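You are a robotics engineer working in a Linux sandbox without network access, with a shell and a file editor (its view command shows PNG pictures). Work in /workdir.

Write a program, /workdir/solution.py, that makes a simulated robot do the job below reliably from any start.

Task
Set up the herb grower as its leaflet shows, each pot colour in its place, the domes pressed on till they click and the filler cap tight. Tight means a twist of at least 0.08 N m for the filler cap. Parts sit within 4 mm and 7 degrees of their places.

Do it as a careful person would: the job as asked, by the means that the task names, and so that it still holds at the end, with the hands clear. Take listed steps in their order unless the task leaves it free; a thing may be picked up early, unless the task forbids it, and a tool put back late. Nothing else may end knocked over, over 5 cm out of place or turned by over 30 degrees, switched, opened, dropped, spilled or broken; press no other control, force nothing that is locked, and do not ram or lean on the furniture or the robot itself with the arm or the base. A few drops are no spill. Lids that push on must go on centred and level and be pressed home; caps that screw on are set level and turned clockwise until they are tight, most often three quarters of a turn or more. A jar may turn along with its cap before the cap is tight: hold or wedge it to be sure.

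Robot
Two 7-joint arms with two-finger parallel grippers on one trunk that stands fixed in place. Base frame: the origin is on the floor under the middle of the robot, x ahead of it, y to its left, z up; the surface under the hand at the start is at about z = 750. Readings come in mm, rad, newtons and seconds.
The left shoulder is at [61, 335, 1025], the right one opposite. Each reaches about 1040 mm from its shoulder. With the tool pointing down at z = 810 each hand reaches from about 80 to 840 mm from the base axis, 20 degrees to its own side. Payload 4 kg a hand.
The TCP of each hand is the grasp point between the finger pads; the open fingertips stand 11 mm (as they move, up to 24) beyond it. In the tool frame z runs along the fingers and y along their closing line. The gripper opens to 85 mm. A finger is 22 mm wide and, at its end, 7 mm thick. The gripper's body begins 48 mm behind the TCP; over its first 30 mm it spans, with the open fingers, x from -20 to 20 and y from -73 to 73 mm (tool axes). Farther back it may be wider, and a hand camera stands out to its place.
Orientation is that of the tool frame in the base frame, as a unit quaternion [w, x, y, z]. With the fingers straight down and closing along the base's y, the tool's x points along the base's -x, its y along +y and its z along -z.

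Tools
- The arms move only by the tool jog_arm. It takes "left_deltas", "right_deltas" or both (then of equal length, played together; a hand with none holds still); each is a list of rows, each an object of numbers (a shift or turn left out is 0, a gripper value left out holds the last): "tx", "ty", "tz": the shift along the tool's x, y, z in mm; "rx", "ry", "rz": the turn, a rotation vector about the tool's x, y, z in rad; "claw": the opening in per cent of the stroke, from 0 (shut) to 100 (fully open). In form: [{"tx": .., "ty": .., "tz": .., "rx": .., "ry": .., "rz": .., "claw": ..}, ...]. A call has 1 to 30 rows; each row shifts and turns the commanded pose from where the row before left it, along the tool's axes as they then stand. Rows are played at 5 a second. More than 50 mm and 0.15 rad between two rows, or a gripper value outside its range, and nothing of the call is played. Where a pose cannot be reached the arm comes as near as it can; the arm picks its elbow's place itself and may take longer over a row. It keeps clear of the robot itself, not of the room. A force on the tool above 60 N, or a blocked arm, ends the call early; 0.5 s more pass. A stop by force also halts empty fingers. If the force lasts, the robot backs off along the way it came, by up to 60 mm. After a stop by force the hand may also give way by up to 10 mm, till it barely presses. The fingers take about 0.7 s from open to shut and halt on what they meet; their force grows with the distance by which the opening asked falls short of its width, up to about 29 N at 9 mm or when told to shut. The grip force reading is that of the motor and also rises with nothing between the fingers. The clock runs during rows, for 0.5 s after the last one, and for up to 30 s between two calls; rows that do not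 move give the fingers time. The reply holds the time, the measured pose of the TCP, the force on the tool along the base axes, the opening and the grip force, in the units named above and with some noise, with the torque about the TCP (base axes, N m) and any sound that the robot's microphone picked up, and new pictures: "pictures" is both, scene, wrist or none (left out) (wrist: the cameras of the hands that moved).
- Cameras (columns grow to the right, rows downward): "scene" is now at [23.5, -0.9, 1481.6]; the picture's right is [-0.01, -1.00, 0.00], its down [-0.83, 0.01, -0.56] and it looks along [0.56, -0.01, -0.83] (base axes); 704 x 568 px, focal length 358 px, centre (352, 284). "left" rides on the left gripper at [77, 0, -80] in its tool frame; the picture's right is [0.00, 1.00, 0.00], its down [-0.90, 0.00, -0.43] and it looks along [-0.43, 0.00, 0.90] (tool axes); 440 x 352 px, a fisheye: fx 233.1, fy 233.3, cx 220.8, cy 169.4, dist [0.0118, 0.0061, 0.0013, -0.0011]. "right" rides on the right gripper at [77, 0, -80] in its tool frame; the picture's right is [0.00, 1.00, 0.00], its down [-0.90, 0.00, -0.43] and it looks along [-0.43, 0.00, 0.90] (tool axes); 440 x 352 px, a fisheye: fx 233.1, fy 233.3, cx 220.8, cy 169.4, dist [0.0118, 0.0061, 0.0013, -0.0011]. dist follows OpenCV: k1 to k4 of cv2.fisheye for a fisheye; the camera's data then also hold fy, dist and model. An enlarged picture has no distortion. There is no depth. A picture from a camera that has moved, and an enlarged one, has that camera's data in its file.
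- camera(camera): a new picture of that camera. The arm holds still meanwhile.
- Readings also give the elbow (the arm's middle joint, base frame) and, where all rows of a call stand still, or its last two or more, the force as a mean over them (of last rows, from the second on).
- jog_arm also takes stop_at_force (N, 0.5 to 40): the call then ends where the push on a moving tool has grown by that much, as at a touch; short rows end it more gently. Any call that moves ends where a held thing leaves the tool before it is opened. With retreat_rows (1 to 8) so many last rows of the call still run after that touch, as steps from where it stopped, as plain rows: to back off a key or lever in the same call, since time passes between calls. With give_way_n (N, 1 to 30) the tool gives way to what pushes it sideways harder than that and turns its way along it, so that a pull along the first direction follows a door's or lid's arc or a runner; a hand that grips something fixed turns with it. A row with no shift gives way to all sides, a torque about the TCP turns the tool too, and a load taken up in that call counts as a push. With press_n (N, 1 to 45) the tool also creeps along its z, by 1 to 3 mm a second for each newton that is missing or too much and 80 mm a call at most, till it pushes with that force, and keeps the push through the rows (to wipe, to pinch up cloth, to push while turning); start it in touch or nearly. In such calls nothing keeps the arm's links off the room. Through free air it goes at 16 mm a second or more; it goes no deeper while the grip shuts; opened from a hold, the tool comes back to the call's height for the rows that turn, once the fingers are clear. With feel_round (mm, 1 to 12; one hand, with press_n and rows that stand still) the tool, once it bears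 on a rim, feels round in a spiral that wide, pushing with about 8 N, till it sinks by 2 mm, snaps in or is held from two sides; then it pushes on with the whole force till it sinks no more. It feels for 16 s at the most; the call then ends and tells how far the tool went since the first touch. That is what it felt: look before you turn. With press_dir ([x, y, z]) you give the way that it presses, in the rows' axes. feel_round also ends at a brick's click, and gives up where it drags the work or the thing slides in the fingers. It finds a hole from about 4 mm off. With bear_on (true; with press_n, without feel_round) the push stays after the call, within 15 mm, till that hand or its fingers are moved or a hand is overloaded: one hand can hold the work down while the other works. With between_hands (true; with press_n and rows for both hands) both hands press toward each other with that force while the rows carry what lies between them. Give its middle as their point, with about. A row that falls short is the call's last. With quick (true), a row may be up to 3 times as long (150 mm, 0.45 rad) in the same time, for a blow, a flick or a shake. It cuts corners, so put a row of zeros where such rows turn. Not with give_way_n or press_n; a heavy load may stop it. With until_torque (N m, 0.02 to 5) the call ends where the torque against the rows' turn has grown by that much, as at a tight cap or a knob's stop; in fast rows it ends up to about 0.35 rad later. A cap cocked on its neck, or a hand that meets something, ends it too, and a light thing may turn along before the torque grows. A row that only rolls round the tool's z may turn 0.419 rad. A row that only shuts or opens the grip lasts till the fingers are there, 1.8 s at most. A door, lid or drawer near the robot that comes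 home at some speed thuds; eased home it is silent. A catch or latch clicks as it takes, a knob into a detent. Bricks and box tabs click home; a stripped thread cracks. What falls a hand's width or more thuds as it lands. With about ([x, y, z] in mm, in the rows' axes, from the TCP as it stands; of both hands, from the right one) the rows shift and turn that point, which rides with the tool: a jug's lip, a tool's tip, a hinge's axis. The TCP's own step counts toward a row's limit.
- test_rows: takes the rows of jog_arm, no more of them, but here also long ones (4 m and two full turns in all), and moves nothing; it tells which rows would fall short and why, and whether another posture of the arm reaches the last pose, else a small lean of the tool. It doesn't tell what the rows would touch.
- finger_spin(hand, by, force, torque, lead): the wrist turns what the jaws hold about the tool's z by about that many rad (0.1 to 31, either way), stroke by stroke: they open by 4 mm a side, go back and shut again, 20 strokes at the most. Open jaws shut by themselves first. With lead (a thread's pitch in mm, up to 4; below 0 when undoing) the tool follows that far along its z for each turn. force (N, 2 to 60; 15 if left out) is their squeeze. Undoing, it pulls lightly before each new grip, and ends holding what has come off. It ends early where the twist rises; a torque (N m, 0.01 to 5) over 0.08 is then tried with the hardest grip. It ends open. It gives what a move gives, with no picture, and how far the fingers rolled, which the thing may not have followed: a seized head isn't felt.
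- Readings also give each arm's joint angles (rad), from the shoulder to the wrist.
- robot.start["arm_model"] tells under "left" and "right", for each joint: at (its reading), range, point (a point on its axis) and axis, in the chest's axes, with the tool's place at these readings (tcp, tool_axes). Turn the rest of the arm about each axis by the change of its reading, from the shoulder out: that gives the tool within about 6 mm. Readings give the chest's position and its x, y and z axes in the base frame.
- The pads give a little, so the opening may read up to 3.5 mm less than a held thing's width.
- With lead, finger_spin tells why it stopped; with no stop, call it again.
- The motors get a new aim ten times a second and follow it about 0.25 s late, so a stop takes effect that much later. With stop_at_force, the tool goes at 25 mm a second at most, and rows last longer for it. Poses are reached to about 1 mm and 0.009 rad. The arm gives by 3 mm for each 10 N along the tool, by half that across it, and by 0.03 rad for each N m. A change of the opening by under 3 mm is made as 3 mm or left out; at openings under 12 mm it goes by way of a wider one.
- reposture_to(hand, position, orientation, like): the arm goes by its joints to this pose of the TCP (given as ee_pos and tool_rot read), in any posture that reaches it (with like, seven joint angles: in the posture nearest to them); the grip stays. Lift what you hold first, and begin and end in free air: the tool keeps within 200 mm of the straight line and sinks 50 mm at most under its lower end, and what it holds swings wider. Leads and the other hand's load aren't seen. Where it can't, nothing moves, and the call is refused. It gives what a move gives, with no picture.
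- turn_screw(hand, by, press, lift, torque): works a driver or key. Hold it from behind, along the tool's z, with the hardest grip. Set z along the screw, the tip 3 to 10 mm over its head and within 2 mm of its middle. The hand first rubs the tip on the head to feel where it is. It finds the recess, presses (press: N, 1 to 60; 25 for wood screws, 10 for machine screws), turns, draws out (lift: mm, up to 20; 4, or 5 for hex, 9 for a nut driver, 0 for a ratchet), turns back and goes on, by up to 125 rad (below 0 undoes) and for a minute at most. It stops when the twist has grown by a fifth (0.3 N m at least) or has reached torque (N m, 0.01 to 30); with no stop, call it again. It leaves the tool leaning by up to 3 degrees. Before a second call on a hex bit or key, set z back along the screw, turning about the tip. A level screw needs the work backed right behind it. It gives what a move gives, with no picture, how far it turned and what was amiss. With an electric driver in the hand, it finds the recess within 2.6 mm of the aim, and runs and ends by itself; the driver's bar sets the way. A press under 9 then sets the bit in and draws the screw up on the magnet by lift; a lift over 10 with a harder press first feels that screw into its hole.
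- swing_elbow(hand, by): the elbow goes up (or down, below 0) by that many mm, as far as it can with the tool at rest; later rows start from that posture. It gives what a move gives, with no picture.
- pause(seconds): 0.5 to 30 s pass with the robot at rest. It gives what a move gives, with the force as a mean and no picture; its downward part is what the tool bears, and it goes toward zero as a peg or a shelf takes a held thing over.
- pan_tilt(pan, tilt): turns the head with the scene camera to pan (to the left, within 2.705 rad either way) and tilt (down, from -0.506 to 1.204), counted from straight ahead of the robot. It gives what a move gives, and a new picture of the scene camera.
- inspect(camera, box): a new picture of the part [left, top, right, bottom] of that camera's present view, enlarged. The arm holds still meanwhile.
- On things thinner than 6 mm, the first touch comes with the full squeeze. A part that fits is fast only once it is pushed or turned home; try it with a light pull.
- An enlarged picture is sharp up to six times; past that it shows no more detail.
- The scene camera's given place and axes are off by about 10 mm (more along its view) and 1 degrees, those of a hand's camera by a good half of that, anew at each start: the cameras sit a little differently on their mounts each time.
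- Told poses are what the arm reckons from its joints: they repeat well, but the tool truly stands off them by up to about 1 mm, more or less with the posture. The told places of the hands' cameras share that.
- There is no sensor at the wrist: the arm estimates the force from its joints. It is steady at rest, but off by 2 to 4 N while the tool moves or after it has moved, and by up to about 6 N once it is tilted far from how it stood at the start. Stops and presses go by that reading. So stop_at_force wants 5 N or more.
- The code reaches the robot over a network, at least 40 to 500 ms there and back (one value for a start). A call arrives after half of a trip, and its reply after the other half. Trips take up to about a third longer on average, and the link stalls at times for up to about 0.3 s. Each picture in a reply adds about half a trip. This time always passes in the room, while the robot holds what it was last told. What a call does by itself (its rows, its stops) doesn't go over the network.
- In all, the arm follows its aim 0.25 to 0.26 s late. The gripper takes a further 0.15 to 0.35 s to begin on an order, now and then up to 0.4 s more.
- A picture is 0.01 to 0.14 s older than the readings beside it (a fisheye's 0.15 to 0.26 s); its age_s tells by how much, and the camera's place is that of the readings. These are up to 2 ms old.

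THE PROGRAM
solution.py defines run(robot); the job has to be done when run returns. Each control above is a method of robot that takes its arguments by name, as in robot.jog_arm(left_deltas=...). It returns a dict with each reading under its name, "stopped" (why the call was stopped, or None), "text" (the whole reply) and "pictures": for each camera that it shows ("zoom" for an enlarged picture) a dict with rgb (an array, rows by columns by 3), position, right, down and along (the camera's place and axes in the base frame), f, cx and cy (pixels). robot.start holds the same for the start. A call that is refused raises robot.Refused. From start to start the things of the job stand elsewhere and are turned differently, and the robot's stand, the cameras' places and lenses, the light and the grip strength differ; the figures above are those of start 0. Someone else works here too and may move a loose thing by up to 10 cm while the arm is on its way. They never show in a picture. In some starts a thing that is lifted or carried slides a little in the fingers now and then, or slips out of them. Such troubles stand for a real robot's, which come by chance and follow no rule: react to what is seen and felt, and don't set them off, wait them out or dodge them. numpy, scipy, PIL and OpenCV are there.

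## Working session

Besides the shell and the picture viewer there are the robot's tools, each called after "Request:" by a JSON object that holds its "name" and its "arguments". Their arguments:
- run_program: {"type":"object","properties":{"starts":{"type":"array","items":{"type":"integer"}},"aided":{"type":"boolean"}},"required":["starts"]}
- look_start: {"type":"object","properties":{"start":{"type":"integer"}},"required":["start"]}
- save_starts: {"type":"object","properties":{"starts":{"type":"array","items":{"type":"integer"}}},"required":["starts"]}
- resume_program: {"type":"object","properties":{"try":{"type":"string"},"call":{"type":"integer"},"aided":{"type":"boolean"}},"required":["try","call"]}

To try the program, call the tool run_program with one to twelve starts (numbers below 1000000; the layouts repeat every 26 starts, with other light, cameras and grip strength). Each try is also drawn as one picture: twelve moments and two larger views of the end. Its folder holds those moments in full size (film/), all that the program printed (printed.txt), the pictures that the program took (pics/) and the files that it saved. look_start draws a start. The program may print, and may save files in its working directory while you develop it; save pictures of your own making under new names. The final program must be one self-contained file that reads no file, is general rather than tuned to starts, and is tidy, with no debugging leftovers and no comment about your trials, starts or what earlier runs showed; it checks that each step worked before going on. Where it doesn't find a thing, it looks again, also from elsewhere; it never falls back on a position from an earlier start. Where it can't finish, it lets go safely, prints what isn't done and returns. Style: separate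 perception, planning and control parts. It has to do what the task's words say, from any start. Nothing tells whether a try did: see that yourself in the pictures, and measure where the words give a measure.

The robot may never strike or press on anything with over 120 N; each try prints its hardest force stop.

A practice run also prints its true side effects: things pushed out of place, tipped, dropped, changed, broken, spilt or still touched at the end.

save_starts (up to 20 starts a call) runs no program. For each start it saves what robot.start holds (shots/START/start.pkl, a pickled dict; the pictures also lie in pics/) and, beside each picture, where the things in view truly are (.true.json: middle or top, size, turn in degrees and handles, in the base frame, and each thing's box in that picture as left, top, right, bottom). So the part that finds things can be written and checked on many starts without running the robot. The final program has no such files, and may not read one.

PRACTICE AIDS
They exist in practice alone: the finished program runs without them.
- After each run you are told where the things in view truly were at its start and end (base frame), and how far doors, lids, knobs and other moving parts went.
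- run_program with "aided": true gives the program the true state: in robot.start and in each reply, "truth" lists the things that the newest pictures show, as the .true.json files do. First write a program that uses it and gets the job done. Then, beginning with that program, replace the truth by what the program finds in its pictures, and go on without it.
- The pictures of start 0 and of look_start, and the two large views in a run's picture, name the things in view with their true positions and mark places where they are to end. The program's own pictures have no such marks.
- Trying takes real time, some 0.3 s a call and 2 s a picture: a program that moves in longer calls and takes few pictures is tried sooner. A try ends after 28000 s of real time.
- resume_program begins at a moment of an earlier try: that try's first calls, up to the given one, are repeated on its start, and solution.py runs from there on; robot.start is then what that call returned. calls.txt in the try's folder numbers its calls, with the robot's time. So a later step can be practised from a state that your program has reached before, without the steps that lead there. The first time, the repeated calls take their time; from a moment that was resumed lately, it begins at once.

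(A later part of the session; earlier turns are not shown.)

```bash
cd /workdir; cat dev/p0*.py dev/p1*.py
```

```text
"""Sets up the herb grower as its leaflet shows.

The parts of this file, in order: geometry, the kit, perception, planning, control, the job.
Lengths are in mm and angles in rad; the base frame has x ahead, y to the left and z up.
"""
import copy
from contextlib import suppress
from functools import lru_cache
from itertools import chain

import cv2
import numpy as np
from scipy.spatial import ConvexHull
from scipy.spatial.transform import Rotation

# ======================================================================================
# Geometry
# ======================================================================================

X, Y, Z = np.eye(3)
DEG = np.pi / 180


def turn(vector):
    """The rotation matrix of a rotation vector."""
    return cv2.Rodrigues(np.asarray(vector, float))[0]


def turn_vector(matrix):
    return Rotation.from_matrix(matrix).as_rotvec()


def unit(vector):
    return vector / (np.linalg.norm(vector, axis=-1, keepdims=True) + 1e-12)


def length(vector):
    return float(np.linalg.norm(vector))


def wrap(angle):
    return (angle + np.pi) % (2 * np.pi) - np.pi


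def ramp(value, low, high):
    """0 at `low`, 1 at `high` and beyond; `high` may be the smaller one."""
    return np.clip((value - low) / (high - low), 0, 1)


def bearing(vector):
    return float(np.arctan2(vector[1], vector[0]))


def angle_between(a, b):
    return float(np.arctan2(length(np.cross(a, b)), a @ b))


def turn_onto(a, b):
    """The least rotation that takes direction a to direction b."""
    return turn(unit(np.cross(a, b)) * angle_between(a, b))


class Pose:
    """A rigid transform; `@` chains poses and calling it moves points."""

    def __init__(self, p=(0, 0, 0), R=np.eye(3)):
        self.p = np.array(p, float)
        self.R = np.array(R, float)

    def __matmul__(self, other):
        return Pose(self.R @ other.p + self.p, self.R @ other.R)

    def __call__(self, points):
        return np.asarray(points, float) @ self.R.T + self.p

    def inverse(self):
        return Pose(-self.R.T @ self.p, self.R.T)

    def shifted(self, by):
        return Pose(self.p + by, self.R)

    def moved(self, twist, pivot):
        """Shifted by twist[:3] and turned by twist[3:] about the point `pivot`."""
        R = turn(twist[3:])
        return Pose(R @ (self.p - pivot) + pivot + twist[:3], R @ self.R)


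def flat_pose(x, y, z, yaw=0.0):
    return Pose((x, y, z), turn(Z * yaw))


def box(xs, ys, zs):
    """The corners of a box."""
    return np.array([(x, y, z) for x in xs for y in ys for z in zs], float)


def plate(xs, ys, z):
    return box(xs, ys, (z,))


def lathe(profile, at=(0, 0), sides=48):
    """The vertices of a round convex solid from its (radius, height) pairs."""
    a = np.arange(sides) * 2 * np.pi / sides
    return np.vstack([np.c_[at[0] + r * np.cos(a), at[1] + r * np.sin(a), np.full(sides, float(z))]
                      for r, z in profile])


def faces(solid):
    """The planes (outward normal, offset) that bound a convex solid."""
    return np.unique(ConvexHull(solid).equations.round(5), axis=0)


def skin(solids, spacing):
    """Points all over the surface of some convex solids."""
    points = []
    for solid in solids:
        for corners in solid[ConvexHull(solid).simplices]:
            n = int(np.ceil(1.5 * np.linalg.norm(corners - np.roll(corners, 1, 0), axis=1).max() / spacing))
            points.append(np.array([(i, j, n - i - j) for i in range(n + 1) for j in range(n + 1 - i)]) @ corners / n)
    points = np.vstack(list(solids) + points)
    return points[np.unique(np.round(points / spacing), axis=0, return_index=True)[1]]


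# ======================================================================================
# The kit: the shapes of its parts, and their places as the leaflet shows them
# ======================================================================================

TABLE = 750.0


class Grip:
    """Where a part may be held, in the part's own frame."""

    def __init__(self, point, width, depth, axis=None, firm=True, least=None):
        self.point = np.array(point, float)     # midway between the pads
        self.width = width
        self.least = least or 0.82 * width      # the narrowest opening that still means that the part is held
        self.depth = depth                      # how far below the point the fingers reach
        self.axis = axis                        # the closing line; None for any line across a round part
        self.firm = firm                        # whether the part can be pushed home by it


class Kind:
    """A kind of part. Its frame has z up and the origin under the part as it stands when mounted."""

    def __init__(self, name, colour, solids, count=1, marks=None, holes=(), rings=(), grips=(), spare_grips=(),
                 rests=None, is_round=False, shading=None, alike=(), crown=None):
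        self.name, self.colour, self.count = name, colour, count
        self.solids = solids                    # convex pieces that make up its body
        self.marks = marks or solids            # convex pieces whose outline shows in pictures
        self.holes = holes                      # pairs of the upper and lower edge of each hole
        self.rings = rings                      # circles round it that show from close by
        self.crown = crown                      # the piece that alone has its colour while it stands upright
        self.grips = grips
        self.spare_grips = spare_grips          # for a part that lies where the usual ones don't get at it
        self.is_round = is_round
        self.shading = shading                  # its marks' edges: +1 lighter, -1 darker, 0 either, None by colour
        self.rests = rests or [np.eye(3)]       # the attitudes in which it can lie, the likeliest first
        self.points = np.vstack(solids)
        self.middle = (self.points.min(0) + self.points.max(0)) / 2
        self.size = float(np.ptp(self.points, axis=0).max())
        self.height = float(np.ptp(self.points[:, 2]))
        self.faces = [faces(solid) for solid in solids]
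        self.skin = skin(solids, 8)
        if is_round:
            alike = [Z * yaw for yaw in np.arange(15, 360, 15) * DEG]
        self.held = self.seated = self          # the features to know it by in the hand, and in its seat
        self.symmetries = [Pose()] + [Pose().moved(np.r_[0, 0, 0, vector], self.middle) for vector in alike]

    def patches(self, pose):
        """The convex pieces that show in its colour when it is in this pose, in the base frame."""
        return [pose(piece) for piece in ([self.crown] if self.crown is not None and pose.R[2, 2] > 0.9 else self.marks)]

    def showing(self, marks=(), holes=(), rings=(), shading=0, colour=None):
        """This kind with other features to know it by."""
        kind = copy.copy(self)
        kind.marks, kind.holes, kind.rings, kind.shading = list(marks), holes, rings, shading
        kind.colour = colour or self.colour
        return kind

    def squeezed(self, line, share):
        """This round kind as it looks while a grip along a line leaves it a share of its width."""
        across = np.cross(line, Z)
        squeeze = np.eye(3) + (1 - share) * (0.1 * np.outer(across, across) - np.outer(line, line))
        return self.showing([mark @ squeeze for mark in self.marks], rings=[ring @ squeeze for ring in self.rings],
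                            shading=self.shading)


def lying(rise):
    """The attitude of a round part on its side, its top end raised by this angle."""
    return turn(Y * (np.pi / 2 - rise))


POT_SHOULDER, POT_STEP, POT_TOP, POT_FLOOR = 39.5, 43.8, 51.0, 3.3


def pot_kind(colour, count):
    solids = [lathe([(13, 0), (18, POT_SHOULDER)]), lathe([(22.3, POT_SHOULDER), (22.3, 50), (21.3, POT_TOP)])]
    return Kind(colour + ' pot', colour, solids, count, grips=[Grip((0, 0, 45.5), 44.6, 10.5)],
                spare_grips=[Grip((0, 0, 47), 44.6, 6), Grip((0, 0, 9), 28.3, 7), Grip((0, 0, 25.5), POT_TOP, 17, Z)],
                rests=[np.eye(3), lying(12.7 * DEG), turn(Y * np.pi)], is_round=True)


POTS = {'green': pot_kind('green', 2), 'yellow': pot_kind('yellow', 2), 'purple': pot_kind('purple', 1)}
PLUG = Kind('plug', 'brown', [lathe([(9.8, 0), (12.5, 54)])], 5, grips=[Grip((0, 0, 48), 24.5, 11)],
            spare_grips=[Grip((0, 0, z), 19.8 + z / 11, 9) for z in (3, 14, 30, 54)] + [Grip((0, 0, 28), 56, 9, Z)],
            rests=[np.eye(3), lying(2.9 * DEG)], is_round=True)
DOME_CROWN = [(19, 31), (17, 34), (11, 36.3), (0, 37)]
DOME = Kind('dome', 'clear', [lathe([(18.6, 0), (19, 1)] + DOME_CROWN)], 5, crown=lathe(DOME_CROWN),
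            rings=[lathe([(19, z)]) for z in (9.4, 11.3, 30.3)],
            grips=[Grip((0, 0, 19), 38, 8.5)], rests=[np.eye(3), lying(0)], is_round=True,
            spare_grips=[Grip((0, 0, 26), 38, 5, firm=False), Grip((0, 0, 18.5), 37, 17, Z)])
CAP = Kind('filler cap', 'orange', [lathe([(15, 0), (15, 14)])], grips=[Grip((0, 0, 8), 30, 4.5)],
           spare_grips=[Grip((0, 0, 7), 14, 9, Z, firm=False)], rests=[np.eye(3), lying(0), turn(Y * np.pi)], is_round=True)
CAP_HOLLOW = CAP.showing(holes=[(lathe([(11.5, 0)]),) * 2])
CAP_PITCH, CAP_TORQUE = 2.8, 0.16
FLOAT_COLLAR = 50.0
FLOAT_HEAD = [lathe([(10.5, FLOAT_COLLAR), (10.5, 53.3)]), lathe([(7.5, 53.3), (7.5, 78), (5.5, 80)])]
FLOAT = Kind('level float', 'red', [lathe([(6, 0), (6, FLOAT_COLLAR)])] + FLOAT_HEAD, marks=FLOAT_HEAD,
             grips=[Grip((0, 0, 67), 15, 11)], spare_grips=[Grip((0, 0, 28), 12, 5)],
             rests=[np.eye(3), lying(5 * DEG)], is_round=True)
POLE_LENGTH = 190.0
POLE = Kind('lamp pole', 'grey', [box((-6, 6), (-10, 10), (0, POLE_LENGTH))], shading=+1, rests=[lying(0)],
            marks=[box((-6,), (-10, 10), (0, POLE_LENGTH))], alike=np.eye(3) * np.pi,
            grips=[Grip((0, 0, 150), 20, 5, Y), Grip((0, 0, 40), 20, 5, Y),
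                   Grip((0, 0, 95), 20, 5, Y, firm=False)])
LAMP_SOCKET = 30.0
LAMP_BLOCKS = [((-111.5, -56.8), (-84.7, 84.7), (0, 8)), ((-99.5, -10.3), (-8.8, 8.8), (8, 25)),
               ((-10.3, 10.3), (-14.2, 14.2), (2, 31.8))]
LAMP = Kind('lamp', 'grey', [box(*block) for block in LAMP_BLOCKS], shading=+1,
            marks=[plate(xs, ys, zs[1]) for xs, ys, zs in LAMP_BLOCKS],
            grips=[Grip((0, 0, 20), 28.4, 13, Y), Grip((-66, 0, 18), 17.6, 8.5, Y, firm=False),
                   Grip((-84, 30, 4), 54.7, 3, X, firm=False), Grip((-84, -30, 4), 54.7, 3, X, firm=False)])

# The deck's frame is the tank's but for its height: x runs to the back, where the socket is, and y to the left.
DECK_LIP, DECK_TOP, NECK_TOP = 8.0, 12.5, 25.5
POT_PLACES = [('green', (34.5, 75)), ('purple', (34.5, 0)), ('yellow', (34.5, -75)),
              ('yellow', (-32, 40)), ('green', (-32, -40))]
FLOAT_PLACE, CAP_PLACE = (-44, 96), (-44, -95.5)
DECK_HOLES = [(18.3, place) for _, place in POT_PLACES] + [(6.8, FLOAT_PLACE)]
DECK_PLATE = box((-75, 75), (-120, 120), (DECK_LIP, DECK_TOP))
DECK = Kind('pot deck', 'dark', [DECK_PLATE, box((-71, 71), (-116, 116), (0, DECK_LIP)),
                                 box((-35, -5), (-5, 5), (DECK_TOP, 31)),
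                                 lathe([(11, DECK_TOP), (11, NECK_TOP)], CAP_PLACE)], shading=-1,
            marks=[DECK_PLATE], grips=[Grip((-20, 0, 23), 10, 8.5, Y)], spare_grips=[Grip((-20, 0, 24), 10, 6, Y)],
            holes=[(lathe([(r, DECK_TOP)], at), lathe([(r, DECK_LIP)], at)) for r, at in DECK_HOLES])
TANK_RIM, SOCKET_X, SOCKET_FLOOR = 69.5, 84.7, 29.7
TANK = Kind('tank', 'grey', [box((-75, 75), (-120, 120), (0, TANK_RIM)), box((75, 94), (-13.6, 13.6), (0, TANK_RIM))],
            marks=[plate((-75, 75), (-120, 120), TANK_RIM), plate((75.4, 94), (-13.6, 13.6), TANK_RIM)], shading=+1,
            holes=[(plate((-71.5, 71.5), (-116.5, 116.5), TANK_RIM),) * 2,
                   (plate((SOCKET_X - 6.4, SOCKET_X + 6.4), (-10.3, 10.3), TANK_RIM),) * 2])
RACK_PLATE = 5.0
RACK = Kind('rack', 'dark', [box((-21.5, 21.5), (-142, 142), (0, RACK_PLATE))] +
            [lathe([(14, RACK_PLATE), (14, 18)], (0, y), 12) for y in (122, 72, 22, -28, -78)] +
            [lathe([(10, RACK_PLATE), (10, 25)], (0, -126), 12)],
            marks=[box((-21.5, 21.5), (-142, 142), (0, RACK_PLATE))], shading=-1)

DECK.seated = DECK.showing([box((-75.2, 75.2), (-120.2, 120.2), (DECK_LIP, DECK_TOP))], shading=-1)
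DECK.held = DECK.showing(DECK.seated.marks, DECK.holes, shading=-1)
PLUG.seated = PLUG.showing([lathe([(12.5, 54)])], shading=None, colour='peat')
FLOAT.held = FLOAT.seated = FLOAT.showing(FLOAT.solids)
POLE.held = POLE.showing([box((-6, 6), (-9.75, 9.75), (0, POLE_LENGTH))])
POLE.seated = POLE.showing(POLE.solids + [plate((-6, 6), (-10, 10), POLE_LENGTH)])
LAMP.held = LAMP.seated = LAMP.showing(LAMP.marks)

KINDS = [RACK, DECK, LAMP, POLE, *POTS.values(), PLUG, CAP, FLOAT, DOME]


class Thing:
    """One part, where it is believed to be."""

    def __init__(self, kind, pose, score=1.0):
        self.kind, self.pose, self.score = kind, pose, score

    @property
    def middle(self):
        return self.pose(self.kind.middle)

    @property
    def upright(self):
        return self.pose.R[2, 2] > 0.95

    @property
    def slant(self):
        """The turn by which a flat part leans, as when one end of it rests on something."""
        up = self.pose.R @ self.kind.rests[0][2]
        return np.zeros(3) if self.kind.is_round or abs(up[2]) < 0.7 else turn_vector(turn_onto(Z, up * np.sign(up[2])))

    @property
    def leans(self):
        return length(self.slant) > 2 * DEG

    @property
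    def bottom(self):
        return self.pose(self.kind.points)[:, 2].min()

    @property
    def top(self):
        return self.pose(self.kind.points)[:, 2].max()

    @property
    def colour(self):
        """The colour that it shows: a clear part looks grey over the dark deck."""
        return 'grey' if self.kind is DOME and self.middle[2] > TABLE + TANK_RIM else self.kind.colour

    def solids(self):
        return [self.pose(solid) for solid in self.kind.solids]

    def depth_of(self, points):
        """How deep each point lies inside this part; below zero outside it."""
        local = self.pose.inverse()(points)
        return np.max([-(local @ planes[:, :3].T + planes[:, 3]).max(-1) for planes in self.kind.faces], axis=0)

    def hides(self, eye, points):
        """Which points lie behind this part as seen from `eye`."""
        hidden = np.zeros(len(points), bool)
        inverse = self.pose.inverse()
        eye, rays = inverse(eye), (points - eye) @ self.pose.R
        for planes in self.kind.faces:
            outside, rate = planes[:, :3] @ eye + planes[:, 3] - 0.3, rays @ planes[:, :3].T
            crossing = -outside / np.where(rate == 0, 1e-9, rate)
            enters, leaves = np.where(rate < 0, crossing, 0).max(1), np.where(rate >= 0, crossing, 0.995).min(1)
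            hidden |= enters < leaves
        return hidden


def solids_of(things, above=-np.inf):
    """The convex pieces of some things, or only those that reach above a height."""
    return [solid for thing in things for solid in thing.solids() if solid[:, 2].max() > above]


def resting(kind, attitude, yaw, xy, floor):
    """The pose of a part that rests on a level floor with its middle over xy."""
    R = turn(Z * yaw) @ attitude
    middle = R @ kind.middle
    return Pose((xy[0] - middle[0], xy[1] - middle[1], floor - (kind.points @ R[2]).min()), R)


class Seat:
    """Where a part is to go: its pose on the part in another seat, and how it goes in."""

    def __init__(self, kind, base, offset, mouth=None, entry=0.0, drop=0.0, push=0.0, thread=0.0):
        self.kind, self.base, self.offset = kind, base, offset
        self.mouth = mouth                      # the features of the carrier to aim by
        self.entry = entry                      # how far above its seat the part can first touch something
        self.drop = drop                        # from how far above its seat it may be left to slide home
        self.push = push                        # the force that it is pressed home with
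        self.thread = thread                    # how much of the way it has to be screwed
        self.part = None                        # the part in it, once that is mounted

    @property
    def carrier(self):
        return self.base and self.base.part

    @property
    def pose(self):
        return self.carrier.pose @ self.offset if self.base else self.offset

    @property
    def mouth_corners(self):
        return self.carrier.pose(np.vstack(self.mouth.marks + [upper for upper, _ in self.mouth.holes]))


def leaflet():
    """The seats of the grower in the order of the leaflet's steps; the first is the tank's."""
    *pot_holes, float_hole = (DECK.showing(holes=[hole]) for hole in DECK.holes)
    bore = lathe([(8.4, NECK_TOP)], CAP_PLACE)
    neck = DECK.showing([lathe([(10.9, NECK_TOP)], CAP_PLACE)], [(bore, bore)])
    socket = TANK.showing([DECK.seated.marks[0] + Z * (TANK_RIM - DECK_LIP), TANK.marks[1]], TANK.holes[1:])
    pole_top = POLE.showing([plate((-5.6, 5.6), (-9.6, 9.6), POLE_LENGTH)])

    tank = Seat(TANK, None, Pose())
    deck = Seat(DECK, tank, Pose((0, 0, TANK_RIM - DECK_LIP)), TANK, DECK_LIP)
    pots = [Seat(POTS[colour], deck, Pose((*place, DECK_TOP - POT_SHOULDER)), hole, POT_SHOULDER, drop=14)
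            for (colour, place), hole in zip(POT_PLACES, pot_holes)]
    rims = [pot.kind.showing(pot.kind.marks[1:], shading=None) for pot in pots]
    plugs = [Seat(PLUG, pot, Pose((0, 0, POT_FLOOR)), rim, POT_TOP - POT_FLOOR, drop=22) for pot, rim in zip(pots, rims)]
    domes = [Seat(DOME, pot, Pose((0, 0, POT_STEP)), rim, 16, push=28) for pot, rim in zip(pots, rims)]
    cap = Seat(CAP, deck, Pose((*CAP_PLACE, NECK_TOP - 11)), neck, 11, push=10, thread=5.5)
    level = Seat(FLOAT, deck, Pose((*FLOAT_PLACE, DECK_TOP - FLOAT_COLLAR)), float_hole, FLOAT_COLLAR, drop=14)
    pole = Seat(POLE, tank, Pose((SOCKET_X, 0, SOCKET_FLOOR)), socket, TANK_RIM - SOCKET_FLOOR, push=12)
    lamp = Seat(LAMP, pole, Pose((0, 0, POLE_LENGTH - LAMP_SOCKET)), pole_top, LAMP_SOCKET - 2, push=10)
    return [tank, deck, *pots, *plugs, *domes, cap, level, pole, lamp]


# ---- The hand, in the tool frame -------------------------------------------------------

STROKE = 85.0
CAMERA = Pose((77, 0, -80), np.array([[0, -0.9032, -0.4293], [1, 0, 0], [0, -0.4293, 0.9032]]))
HAND_BODY = [lathe([(36, -76), (46, -135), (47, -310)], sides=16), box((-64, -35), (-22, 22), (-128, -68)),
             box((35, 104), (-17, 17), (-114, -72)), box((35, 84), (-50, 50), (-168, -122))]


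def tip_reach(gap):
    """How far the fingertips stand beyond the TCP at this opening; they swing on links."""
    return float(np.sqrt(57.15 ** 2 - (gap / 2 - 5.2) ** 2) - 32.8)


def finger_solids(gap, tip=None):
    half, tip = gap / 2, tip_reach(gap) if tip is None else tip
    finger = np.vstack([plate((-11, 11), (half, half + 7), tip), plate((-11, 11), (half, half + 13), tip - 36)])
    link = np.vstack([plate((-14, 14), (half, half + 16), tip - 36), plate((-20, 20), (half - 4, half + 31), tip - 50),
                      plate((-20, 20), (0, max(half + 31, 50)), -78)])
    return [finger, finger * (1, -1, 1), link, link * (1, -1, 1), box((-20, 20), (-38, 38), (-78, -48))]


@lru_cache(maxsize=None)
def hand_skin(gap, width):
    """Points on the hand, its body padded, its fingers this far apart and as far out as when they hold that width."""
    solids = finger_solids(gap, tip_reach(width))
    body = [solid + 7 * np.sign(solid - solid.mean(0)) for solid in HAND_BODY]
    return np.vstack([skin(solids[:2], 4), skin(solids[2:], 9), skin(body, 14)])
```

```bash
cd /workdir; sed -n 1,430p dev/p2*.py
```

```text
# ======================================================================================
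# Perception
# ======================================================================================

def disc(radius):
    size = 2 * max(1, int(round(radius))) + 1
    return cv2.getStructuringElement(cv2.MORPH_ELLIPSE, (size, size))


def log_colour(rgb):
    """Brightness, red over green and blue over green, as logarithms."""
    value = np.log(cv2.GaussianBlur(rgb.astype(np.float32), (0, 0), 0.8) + 6)
    return np.stack([value.mean(-1), value[..., 0] - value[..., 1], value[..., 2] - value[..., 1]], -1)


def fill(mask, pixels, value=1):
    """Paints the convex hull of some pixels."""
    hull = cv2.convexHull(np.round(np.clip(pixels, -1e4, 1e4) * 16).astype(np.int32))
    cv2.fillConvexPoly(mask, hull, value, cv2.LINE_8, 4)


def sample(image, pixels):
    pixels = pixels.astype(np.float32)
    return cv2.remap(image, pixels[..., 0], pixels[..., 1], cv2.INTER_LINEAR, borderMode=cv2.BORDER_REPLICATE)


class Camera:
    """What has been learnt about one camera: its colour cast and how it sits off its told place."""

    def __init__(self, name):
        self.name = name
        self.wood = np.zeros(3)                 # the table top's log colour, the reference for all other colours
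        self.mount = np.zeros(6)

    def learn_wood(self, views):
        """Takes the commonest colour of the near part of the table in some views for that of the wood."""
        spots = box(np.arange(380, 780, 6), np.arange(-450, 451, 6), (TABLE,))
        colours = np.vstack([sample(view.colour, view.project(spots)[None])[0, view.shows(spots)] for view in views])
        alike = np.all(abs(colours - np.median(colours, axis=0)) < (0.45, 0.1, 0.12), axis=1)
        self.wood = np.median(colours[alike], axis=0) + (0.03, 0, 0)


class View:
    """A picture without distortion, with the place that it was taken from."""

    def __init__(self, picture, camera, fingers):
        u, _, v = np.linalg.svd(np.array([picture['right'], picture['down'], picture['along']]).T)
        self.told = Pose(picture['position'], u @ v)
        self.camera = camera
        self.f = picture['f']
        self.centre = np.array([picture['cx'], picture['cy']]) - 0.5
        self.rgb = cv2.GaussianBlur(picture['rgb'].astype(np.float32), (0, 0), 0.6)
        self.colour = log_colour(picture['rgb'])
        self.shape = self.rgb.shape[:2]
        self.grain = float(np.median(np.linalg.norm(np.gradient(self.rgb, axis=1), axis=-1)))
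        self.fingers = fingers                  # solids of the hand that stand in the view
        self._likeness = {}

    @property
    def blind(self):
        return self.cover(self.fingers, self.f / 90)

    def eye(self, mount=None):
        mount = self.camera.mount if mount is None else mount
        return self.told @ Pose(mount[:3], turn(mount[3:]))

    def project(self, points, mount=None):
        local = self.eye(mount).inverse()(points)
        return local[..., :2] / np.maximum(local[..., 2:], 5) * self.f + self.centre

    def unproject(self, pixel, z):
        eye = self.eye()
        ray = eye.R @ np.r_[(np.asarray(pixel) - self.centre) / self.f, 1]
        return eye.p + ray * (z - eye.p[2]) / min(ray[2], -1e-3)

    def scale(self, point):
        """Pixels per mm at a point."""
        return self.f / max(20.0, self.eye().inverse()(point)[2])

    @property
    def table_scale(self):
        return self.scale(self.unproject(np.array(self.shape[::-1]) / 2, TABLE + 25))

    def holds(self, pixels, margin=0):
        return np.all((pixels >= margin) & (pixels <= np.array(self.shape[::-1]) - 1 - margin), axis=-1)

    def cover(self, solids, grow=0):
        """The mask of the pixels that some solids cover."""
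        mask = np.zeros(self.shape, np.uint8)
        for solid in solids:
            fill(mask, self.project(solid))
        return (cv2.dilate(mask, disc(grow)) if grow else mask) > 0

    def shows(self, points, covers=()):
        """Which points are in the picture, behind neither the fingers nor any of some things."""
        eye, pixels = self.eye(), self.project(points)
        shown = self.holds(pixels, 4) & (eye.inverse()(points)[:, 2] > 20)
        shown[shown] = ~self.blind[tuple(np.round(pixels[shown]).astype(int).T[::-1])]
        for cover in covers:
            rays = unit(points[shown] - eye.p)
            if np.any(np.linalg.norm(np.cross(rays, cover.middle - eye.p), axis=1) < 0.8 * cover.kind.size):
                shown[shown] = ~cover.hides(eye.p, points[shown])
        return shown

    def likeness(self, colour):
        """For each pixel, from 0 to 1, how much it looks like this colour."""
        if colour not in self._likeness:
            self._likeness[colour] = self._compute_likeness(colour).astype(np.float32)
        return self._likeness[colour]

    def _compute_likeness(self, colour):
        light, red, blue = np.moveaxis(self.colour - self.camera.wood, -1, 0)
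        plain = ramp(red, 0.1, 0.05) * ramp(red, -0.3, -0.2) * ramp(blue, 0.55, 0.42)
        if colour == 'green':
            return ramp(red, -0.18, -0.32) * ramp(blue, 0.35, 0.2)
        if colour == 'yellow':
            return ramp(blue, -0.2, -0.4) * ramp(red, -0.15, -0.05) * ramp(red, 0.42, 0.3)
        if colour == 'purple':
            return ramp(blue, 0.45, 0.65) * ramp(red, 0.02, 0.14)
        if colour == 'orange':
            in_glare = ramp(light, -0.45, -0.3) * ramp(red, 0.22, 0.32) * ramp(blue, -0.4, -0.3) * ramp(blue, 0.05, -0.05)
            return np.maximum(in_glare, ramp(red, 0.28, 0.42) * ramp(blue + 0.4 * red, 0.02, -0.1))
        if colour == 'red':
            return ramp(red, 0.35, 0.6) * ramp(blue + 0.4 * red, -0.05, 0.1) * ramp(blue, 0.55, 0.4)
        if colour == 'peat':
            return (ramp(red, 0.04, 0.09) * ramp(red, 0.45, 0.33) * ramp(light, -0.05, -0.25)
                    * ramp(blue, -0.42, -0.28) * ramp(blue, 0.3, 0.18))
        if colour == 'brown':
            peat = self.likeness('peat')
            sprout = np.maximum(ramp(red + blue, -0.08, -0.16), ramp(light, -0.6, -0.75) * ramp(blue, 0.1, 0.05))
            near_peat = cv2.dilate(cv2.erode(peat, disc(1)), disc(7 * self.table_scale))
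            return np.maximum(peat, sprout * ramp(red, 0.14, 0.1) * near_peat)
        if colour == 'dark':
            return plain * ramp(blue, 0.08, 0.16) * ramp(light, -0.25, -0.45)
        if colour == 'grey':
            return plain * ramp(blue, 0.11, 0.18) * ramp(light, -0.5, -0.3)
        if colour == 'wood':
            return (ramp(red, -0.13, -0.08) * ramp(red, 0.4, 0.3) * ramp(light + ramp(red, 0.1, 0.2), -0.75, -0.6)
                    * ramp(blue, -0.3, -0.2) * ramp(blue - 0.1 * ramp(light, -0.1, 0.1) - 0.3 * np.maximum(red, 0), 0.08, 0.05))
        return plain * ramp(light, -0.7, -0.45) * ramp(self._narrow(blue), 0.04, 0.12)

    def _narrow(self, channel):
        """What stands out of a channel over no more than a dome's width: not glare, nor large grey things."""
        radius = 26 * self.table_scale
        step = max(1, int(radius / 8))
        small = cv2.resize(np.maximum(channel, -0.02), None, fx=1 / step, fy=1 / step, interpolation=cv2.INTER_AREA)
        broad = cv2.morphologyEx(small, cv2.MORPH_OPEN, disc(radius / step))
        return channel - cv2.resize(broad, self.shape[::-1])


# ---- Fitting a shape to the edges in pictures ----------------------------------------------

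def contour(view, pose, solid, spacing=4.0):
    """Points of a convex solid along its outline in a view, with the outward directions in the picture."""
    pixels = view.project(pose(solid))
    order = cv2.convexHull(pixels.astype(np.float32), returnPoints=False)[:, 0]
    start, end = order, np.roll(order, -1)
    sides = pixels[end] - pixels[start]
    lengths = np.linalg.norm(sides, axis=1) + 1e-9
    ends = np.cumsum(lengths)
    along = np.linspace(0, ends[-1], int(np.clip(ends[-1] / spacing, 16, 240)), endpoint=False)
    side = np.searchsorted(ends, along, 'right')
    share = 1 - (ends[side] - along) / lengths[side]
    points = solid[start[side]] + share[:, None] * (solid[end[side]] - solid[start[side]])
    normals = unit(sides[side][:, ::-1] * (1, -1))
    normals *= np.sign(np.sum(normals * (view.project(pose(points)) - pixels[order].mean(0)), axis=1))[:, None]
    return points, normals


def depth_inside(pixels, corners):
    """How many pixels deep some pixels lie inside the convex hull of the corners."""
    hull = cv2.convexHull(corners.astype(np.float32))
    return np.array([cv2.pointPolygonTest(hull, (float(u), float(v)), True) for u, v in pixels])


def outline(view, kind, pose):
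    """The points of a part that make edges from a view's standpoint, with their outward directions."""
    found = []
    for index, mark in enumerate(kind.marks):
        points, normals = contour(view, pose, mark)
        pixels = view.project(pose(points))
        flat = np.ptp(mark[:, 2]) == 0
        covers = kind.solids[index + 1:len(kind.marks)] if flat else kind.marks[:index] + kind.marks[index + 1:]
        keep = np.ones(len(points), bool)
        for cover in covers:
            keep &= depth_inside(pixels, view.project(pose(cover))) < -1
        found.append((points[keep], normals[keep]))
    for upper, lower in kind.holes:
        for edge, other in [(upper, lower)] if upper is lower else [(upper, lower), (lower, upper)]:
            points, normals = contour(view, pose, edge)
            keep = depth_inside(view.project(pose(points)), view.project(pose(other))) > -0.05
            found.append((points[keep], -normals[keep]))
    for ring in kind.rings if view.scale(pose.p) > 3 else ():
        points, normals = contour(view, pose, ring)
        keep = np.sum(points[:, :2] * (pose.inverse()(view.eye().p) - points)[:, :2], axis=1) > 0
        found.append((points[keep], normals[keep]))
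    return [np.vstack(column) for column in zip(*found)]


def share_shown(view, thing, covers=()):
    """The share of a part's outline that is in sight in a view."""
    if view.eye().inverse()(thing.middle)[2] < 30 or not view.holds(view.project(thing.middle), -300):
        return 0.0
    return view.shows(thing.pose(outline(view, thing.kind, thing.pose)[0]), covers).mean()


class Edges:
    """The edges found in one view near where a part's outline is expected."""

    def __init__(self, view, kind, pose, covers, reach):
        self.view = view
        points, normals = outline(view, kind, pose)
        shown = view.shows(pose(points), covers)
        points, normals = points[shown], normals[shown]
        self.expected = len(points)
        if not self.expected:
            self.points, self.normals, self.pixels = points, normals, normals
            return
        pixels = view.project(pose(points))
        span = int(np.ceil(2 * reach))
        steps = np.arange(-span - 5, span + 6) / 2
        lines = pixels[:, None] + normals[:, None] * steps[None, :, None]
        along = normals[:, None, ::-1] * (1.5, -1.5)
        slope = np.gradient(sum(sample(view.rgb, lines + along * side) for side in (-1, 0, 1)) / 3, 0.5, axis=1)
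        strength, weight, least = np.linalg.norm(slope, axis=-1) / np.sqrt(3), 1, max(1.8, view.grain)
        if kind.shading:
            strength = np.maximum(0, -kind.shading * slope[..., 2 if kind.shading > 0 else 1])
        elif kind.shading == 0 or kind.rings and view.scale(pose.p) > 3:
            least = max(0.9, view.grain)
        else:
            like = sample(view.likeness(kind.colour), lines)
            weight = (0.1 + np.roll(like, 4, axis=1)) * (1 - 0.8 * np.roll(like, -4, axis=1))
        peak = (strength >= np.roll(strength, 1, axis=1)) & (strength >= np.roll(strength, -1, axis=1))
        merit = (np.sqrt(strength) * weight * peak * np.exp(-0.5 * (steps / reach) ** 2))[:, 5:-5]
        rows, best = np.arange(len(points)), merit.argmax(1) + 5
        before, at, after = (strength[rows, best + shift] for shift in (-1, 0, 1))
        offset = steps[best] + 0.25 * (before - after) / np.minimum(before - 2 * at + after, -1e-6)
        keep = (merit.max(1) > 0) & (at > least)
        self.points, self.normals = points[keep], normals[keep]
        self.pixels = (pixels + normals * offset[:, None])[keep]

    def misses(self, pose, mount=None):
        """How far, in pixels, the outline at this pose lies off the found edges."""
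        return np.sum((self.view.project(pose(self.points), mount) - self.pixels) * self.normals, axis=1)


def robust_solve(misses, start, sigma, tolerance):
    """The parameters that best remove the misses, disregarding outliers, held near zero by their sigmas."""
    x = start.copy()
    for _ in range(4):
        now = misses(x)
        slopes = np.array([(misses(x + step) - now) / 0.01 for step in np.diag(sigma * 0.01)]).T
        weighted = slopes.T * (0.5 / (1 + (now / tolerance) ** 2) ** 2)
        x -= sigma * np.linalg.solve(weighted @ slopes + np.eye(len(x)), weighted @ now + x / sigma)
    return x


def agreement(edges, poses):
    """The share of the expected outline that has an edge right on it, with the part at its pose for each view."""
    hits = sum(np.sum(abs(e.misses(pose)) < max(1.0, 0.35 * e.view.scale(pose.p))) for e, pose in zip(edges, poses))
    return hits / max(20, sum(e.expected for e in edges))


def fit(views, thing, sigma, reach=5.0, axes=np.eye(3), pivot=None, covers=()):
    """The pose at which a part's outline lies on the edges in some views, and how well it does.

    `sigma` tells how far the part may be off along and about the axes; `covers` are things that may hide it.
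    Several close views may each see it up to a millimetre off, since the arm's place is known no better.
    """
    slack = len(views) > 1 and min(view.scale(thing.middle) for view in views) > 1.2
    sigma = np.r_[np.maximum(sigma, 1e-5), np.full(3 * len(views) * slack, 0.3)]
    pivot = thing.middle if pivot is None else pivot

    def posed(x):
        return thing.pose.moved(np.r_[axes @ x[:3], axes @ x[3:6]], pivot)

    def as_seen(x):
        pose = posed(x)
        return [pose.shifted(np.tanh(shift)) for shift in x[6:].reshape(-1, 3)] if slack else [pose] * len(views)

    def misses(x):
        return np.concatenate([e.misses(pose) for e, pose in zip(edges, as_seen(x))])

    x = np.zeros(len(sigma))
    for share in (1, 0.6, 0.3, 0.15, 0.1):
        reaches = [max(2.0, share * reach * view.scale(thing.middle)) for view in views]
        edges = [Edges(view, thing.kind, pose, covers, r) for view, pose, r in zip(views, as_seen(x), reaches)]
        x = robust_solve(misses, x, sigma, max(reaches) / 2.5)
    return posed(x), agreement(edges, as_seen(x))


class Scanner:
    """Scores poses of a part by how much of its outline they put within about `step` mm of edges in a view."""

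    def __init__(self, view, thing, step, covers=()):
        self.view = view
        self.blur = max(1.0, 0.5 * step * view.scale(thing.middle))
        image = np.log(cv2.GaussianBlur(view.rgb, (0, 0), self.blur) + 20)
        across, down = (cv2.Sobel(image, cv2.CV_32F, *order, ksize=1) * self.blur for order in ((1, 0), (0, 1)))
        self.tensor = np.dstack([(across * across).sum(-1), 2 * (across * down).sum(-1), (down * down).sum(-1)])
        self.unknown = (view.blind | view.cover(covers, 3)).astype(np.float32)

    def scores(self, thing, twists, pivot, samples=200):
        """The score of the part as each of some twists about a pivot moves it."""
        points, normals = outline(self.view, thing.kind, thing.pose)
        points, normals = (rows[::len(points) // samples + 1] for rows in (thing.pose(points), normals))
        weights = np.c_[normals[:, 0] ** 2, normals.prod(1), normals[:, 1] ** 2]
        like, aside = self.view.likeness(thing.kind.colour), 2.5 * self.blur * normals
        scores = []
        for batch in np.array_split(twists, len(twists) // 2000 + 1):
            turns = Rotation.from_rotvec(batch[:, 3:]).as_matrix()
            pixels = self.view.project((points - pivot) @ turns.transpose(0, 2, 1) + pivot + batch[:, None, :3])
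            tensors = sample(self.tensor, pixels)
            score = (np.sum(tensors * weights, axis=-1) / (tensors[..., 0] + tensors[..., 2] + 0.03 ** 2)) ** 2
            if thing.kind.shading != 0 and not thing.kind.rings:
                score += 0.5 * (sample(like, pixels - aside) - sample(like, pixels + aside))
            scores.append(np.where(self.view.holds(pixels) & (sample(self.unknown, pixels) < 0.5), score, 0.3).mean(1))
        return np.concatenate(scores)


def seek(view, thing, reach, step, yaws=(0.0,), covers=()):
    """Like `fit`, for a part that may have slid this far on its support and turned by one of some yaws.

    The quality allows for the camera's being a little nearer or farther than it is taken to be.
    """
    shifts = np.arange(-reach, reach + step / 2, step)
    places = box(shifts, shifts, yaws)
    twists = np.c_[places[:, :2], np.zeros((len(places), 3)), places[:, 2]]
    scores = Scanner(view, thing, step, solids_of(covers)).scores(thing, twists, thing.middle)
    scores -= 0.03 * np.linalg.norm(places[:, :2], axis=1) / reach
    near = Thing(thing.kind, thing.pose.moved(twists[scores.argmax()], thing.middle))
    pose, _ = fit([view], near, (2 * step, 2 * step, 0, 0, 0, 0.03 * (len(yaws) > 1)), 2 * step, covers=covers)
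    return pose, fit([view], Thing(thing.kind, pose), (1.5, 1.5, 1.5, 0, 0, 0), 2 * step, covers=covers)[1]


def fit_held(view, load, grip, axes, gap, slid=False):
    """The pose of a part between the fingers, and how well it fits.

    The axes are those at the time of the grasp: level across the fingers, along their closing line, and up.
    A part can be off along the first; one that has slid also along the last and about the second.
    The pole is only taken to turn, since a shift would look no different at the one end of it that shows.
    """
    pivot, kind = load.pose(grip.point), load.kind.held
    if kind.is_round:
        kind = kind.squeezed(load.pose.R.T @ axes[:, 1], min(1, (gap + 0.8) / grip.width))
    thing = Thing(kind, load.pose)
    lever = np.linalg.norm(kind.points - grip.point, axis=1).max()
    play = np.array((0, 0, 15) if load.kind is POLE else (7, 8, 10) if slid else (2, 0, 0))
    for step, counts in ((1.2, play), (0.5, 4 * (play > 0))):
        steps = box(*(np.arange(-count, count + 1) * step for count in counts))
        twists = np.c_[steps[:, :2] @ axes[:, [0, 2]].T, np.outer(steps[:, 2] / lever, axes[:, 1])]
        scores = Scanner(view, thing, step).scores(thing, twists, pivot) - 0.006 * np.linalg.norm(steps, axis=1)
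        thing.pose = thing.pose.moved(twists[scores.argmax()], pivot)
    along, up, about = np.where(play > 0, (1, 1, 0.02), (0.08, 0.08, 0.003))
    return fit([view], thing, (along, 0.3, up, 0.004, about, 0.005), 1.0, axes, pivot)


def fit_resting(views, thing, reach=5.0, covers=(), height=0.0):
    """Fits a part that can only slide and turn on its support."""
    spins = 0 if thing.kind.is_round and abs(thing.pose.R[2, 2]) > 0.9 else 0.1
    return fit(views, thing, (reach, reach, height, 0, 0, spins), reach, covers=covers)


def fit_free(views, thing, covers=()):
    """The likeliest poses of a round part that may stand, lie or lean in any way, by views from several sides."""
    kind, beside = thing.kind, solids_of(covers, thing.middle[2])
    scanners = {step: [Scanner(view, thing, step, beside) for view in views] for step in (4, 2)}

    def placed(pose, vector, step, count):
        """The best score and pose of the part once it is turned by a vector of its own frame and shifted about."""
        guess = Thing(kind, pose @ Pose().moved(np.r_[0, 0, 0, vector], kind.middle))
        shifts = box(*[np.arange(-count, count + 1) * step] * 3)
        scores = sum(scanner.scores(guess, np.c_[shifts, 0 * shifts], guess.middle, 50) for scanner in scanners[step])
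        return scores.max(), guess.pose.shifted(shifts[scores.argmax()])

    tilts = [tilt * turn(Z * yaw) @ Y for tilt in np.arange(0, 181, 22.5) * DEG
             for yaw in np.linspace(0, 2 * np.pi, max(1, round(16 * np.sin(tilt))), endpoint=False)]
    coarse = sorted((placed(Pose(thing.middle - kind.middle), tilt, 4, 4) for tilt in tilts), key=lambda way: -way[0])
    poses = []
    for pose in [placed(pose, flip, 4, 1)[1] for _, pose in coarse[:5] for flip in (0 * Y, np.pi * Y)]:
        _, pose = max((placed(pose, tilt, 2, 3) for tilt in plate(*[(-0.17, 0, 0.17)] * 2, 0)), key=lambda way: way[0])
        for reach in (4.0, 3.0):
            pose, _ = fit(views, Thing(kind, pose), (3, 3, 3, 0.15, 0.15, 0.15), reach, covers=covers)
        poses.append(pose)
    return poses


def fit_leaning(views, thing, covers=()):
    """The likeliest poses of a flat part that lies near by and may lean on something, by views from several sides."""
    kind, rng = thing.kind, np.random.default_rng(0)
    scanners = {step: [Scanner(view, thing, step) for view in views] for step in (12, 8, 5, 3)}

    def improved(pose, twists, step):
        """The best score and pose that some twists about its middle give the part."""
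        guess = Thing(kind, pose)
        scores = sum(scanner.scores(guess, twists, guess.middle, 60) for scanner in scanners[step])
        return scores.max(), pose.moved(twists[scores.argmax()], guess.middle)

    shifts = box(*[np.arange(-144, 145, 12)] * 2, np.arange(0, 111, 22))
    ways = [improved(resting(kind, kind.rests[0], yaw, thing.middle, TABLE), np.c_[shifts, 0 * shifts], 12)
            for yaw in np.arange(0, 360, 10) * DEG]
    for step, count in ((12, 16), (12, 12), (8, 10), (8, 8), (5, 6), (5, 6), (3, 4)):
        ways = sorted(ways, key=lambda way: -way[0])[:count]
        for share in (1, 0.5):
            twists = np.vstack([np.zeros(6), rng.normal(size=(500, 6)) * share * step * np.repeat([1, 3 / kind.size], 3)])
            ways = [improved(pose, twists, step) for _, pose in ways]
    return [fit(views, Thing(kind, pose), (3, 3, 3, 0.05, 0.05, 0.05), 4.0, covers=covers)[0]
            for pose in [pose for _, pose in ways] + [thing.pose]]


# ---- Finding parts by colour and silhouette ------------------------------------------------

class Finder:
    """Matches the silhouettes of one kind of part to the patches of its colour in one view."""

    def __init__(self, view, kind, floor, covers):
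        self.view, self.kind, self.floor = view, kind, floor
        scale = view.table_scale
        self.shrink = min(1.0, (100 if kind.size > 100 else 36) / (kind.size * scale))
        self.scale = scale * self.shrink
        self.border = int(kind.size * self.scale) + 8
        like = view.likeness(kind.colour)
        if kind.size < 100:
            like = cv2.morphologyEx(like, cv2.MORPH_CLOSE, disc(2.5 * scale))
        self.like = self._shrunk(like, 0)
        self.known = self._shrunk((~(view.blind | view.cover(covers, 2))).astype(np.float32), 0)
        self.like *= self.known
```

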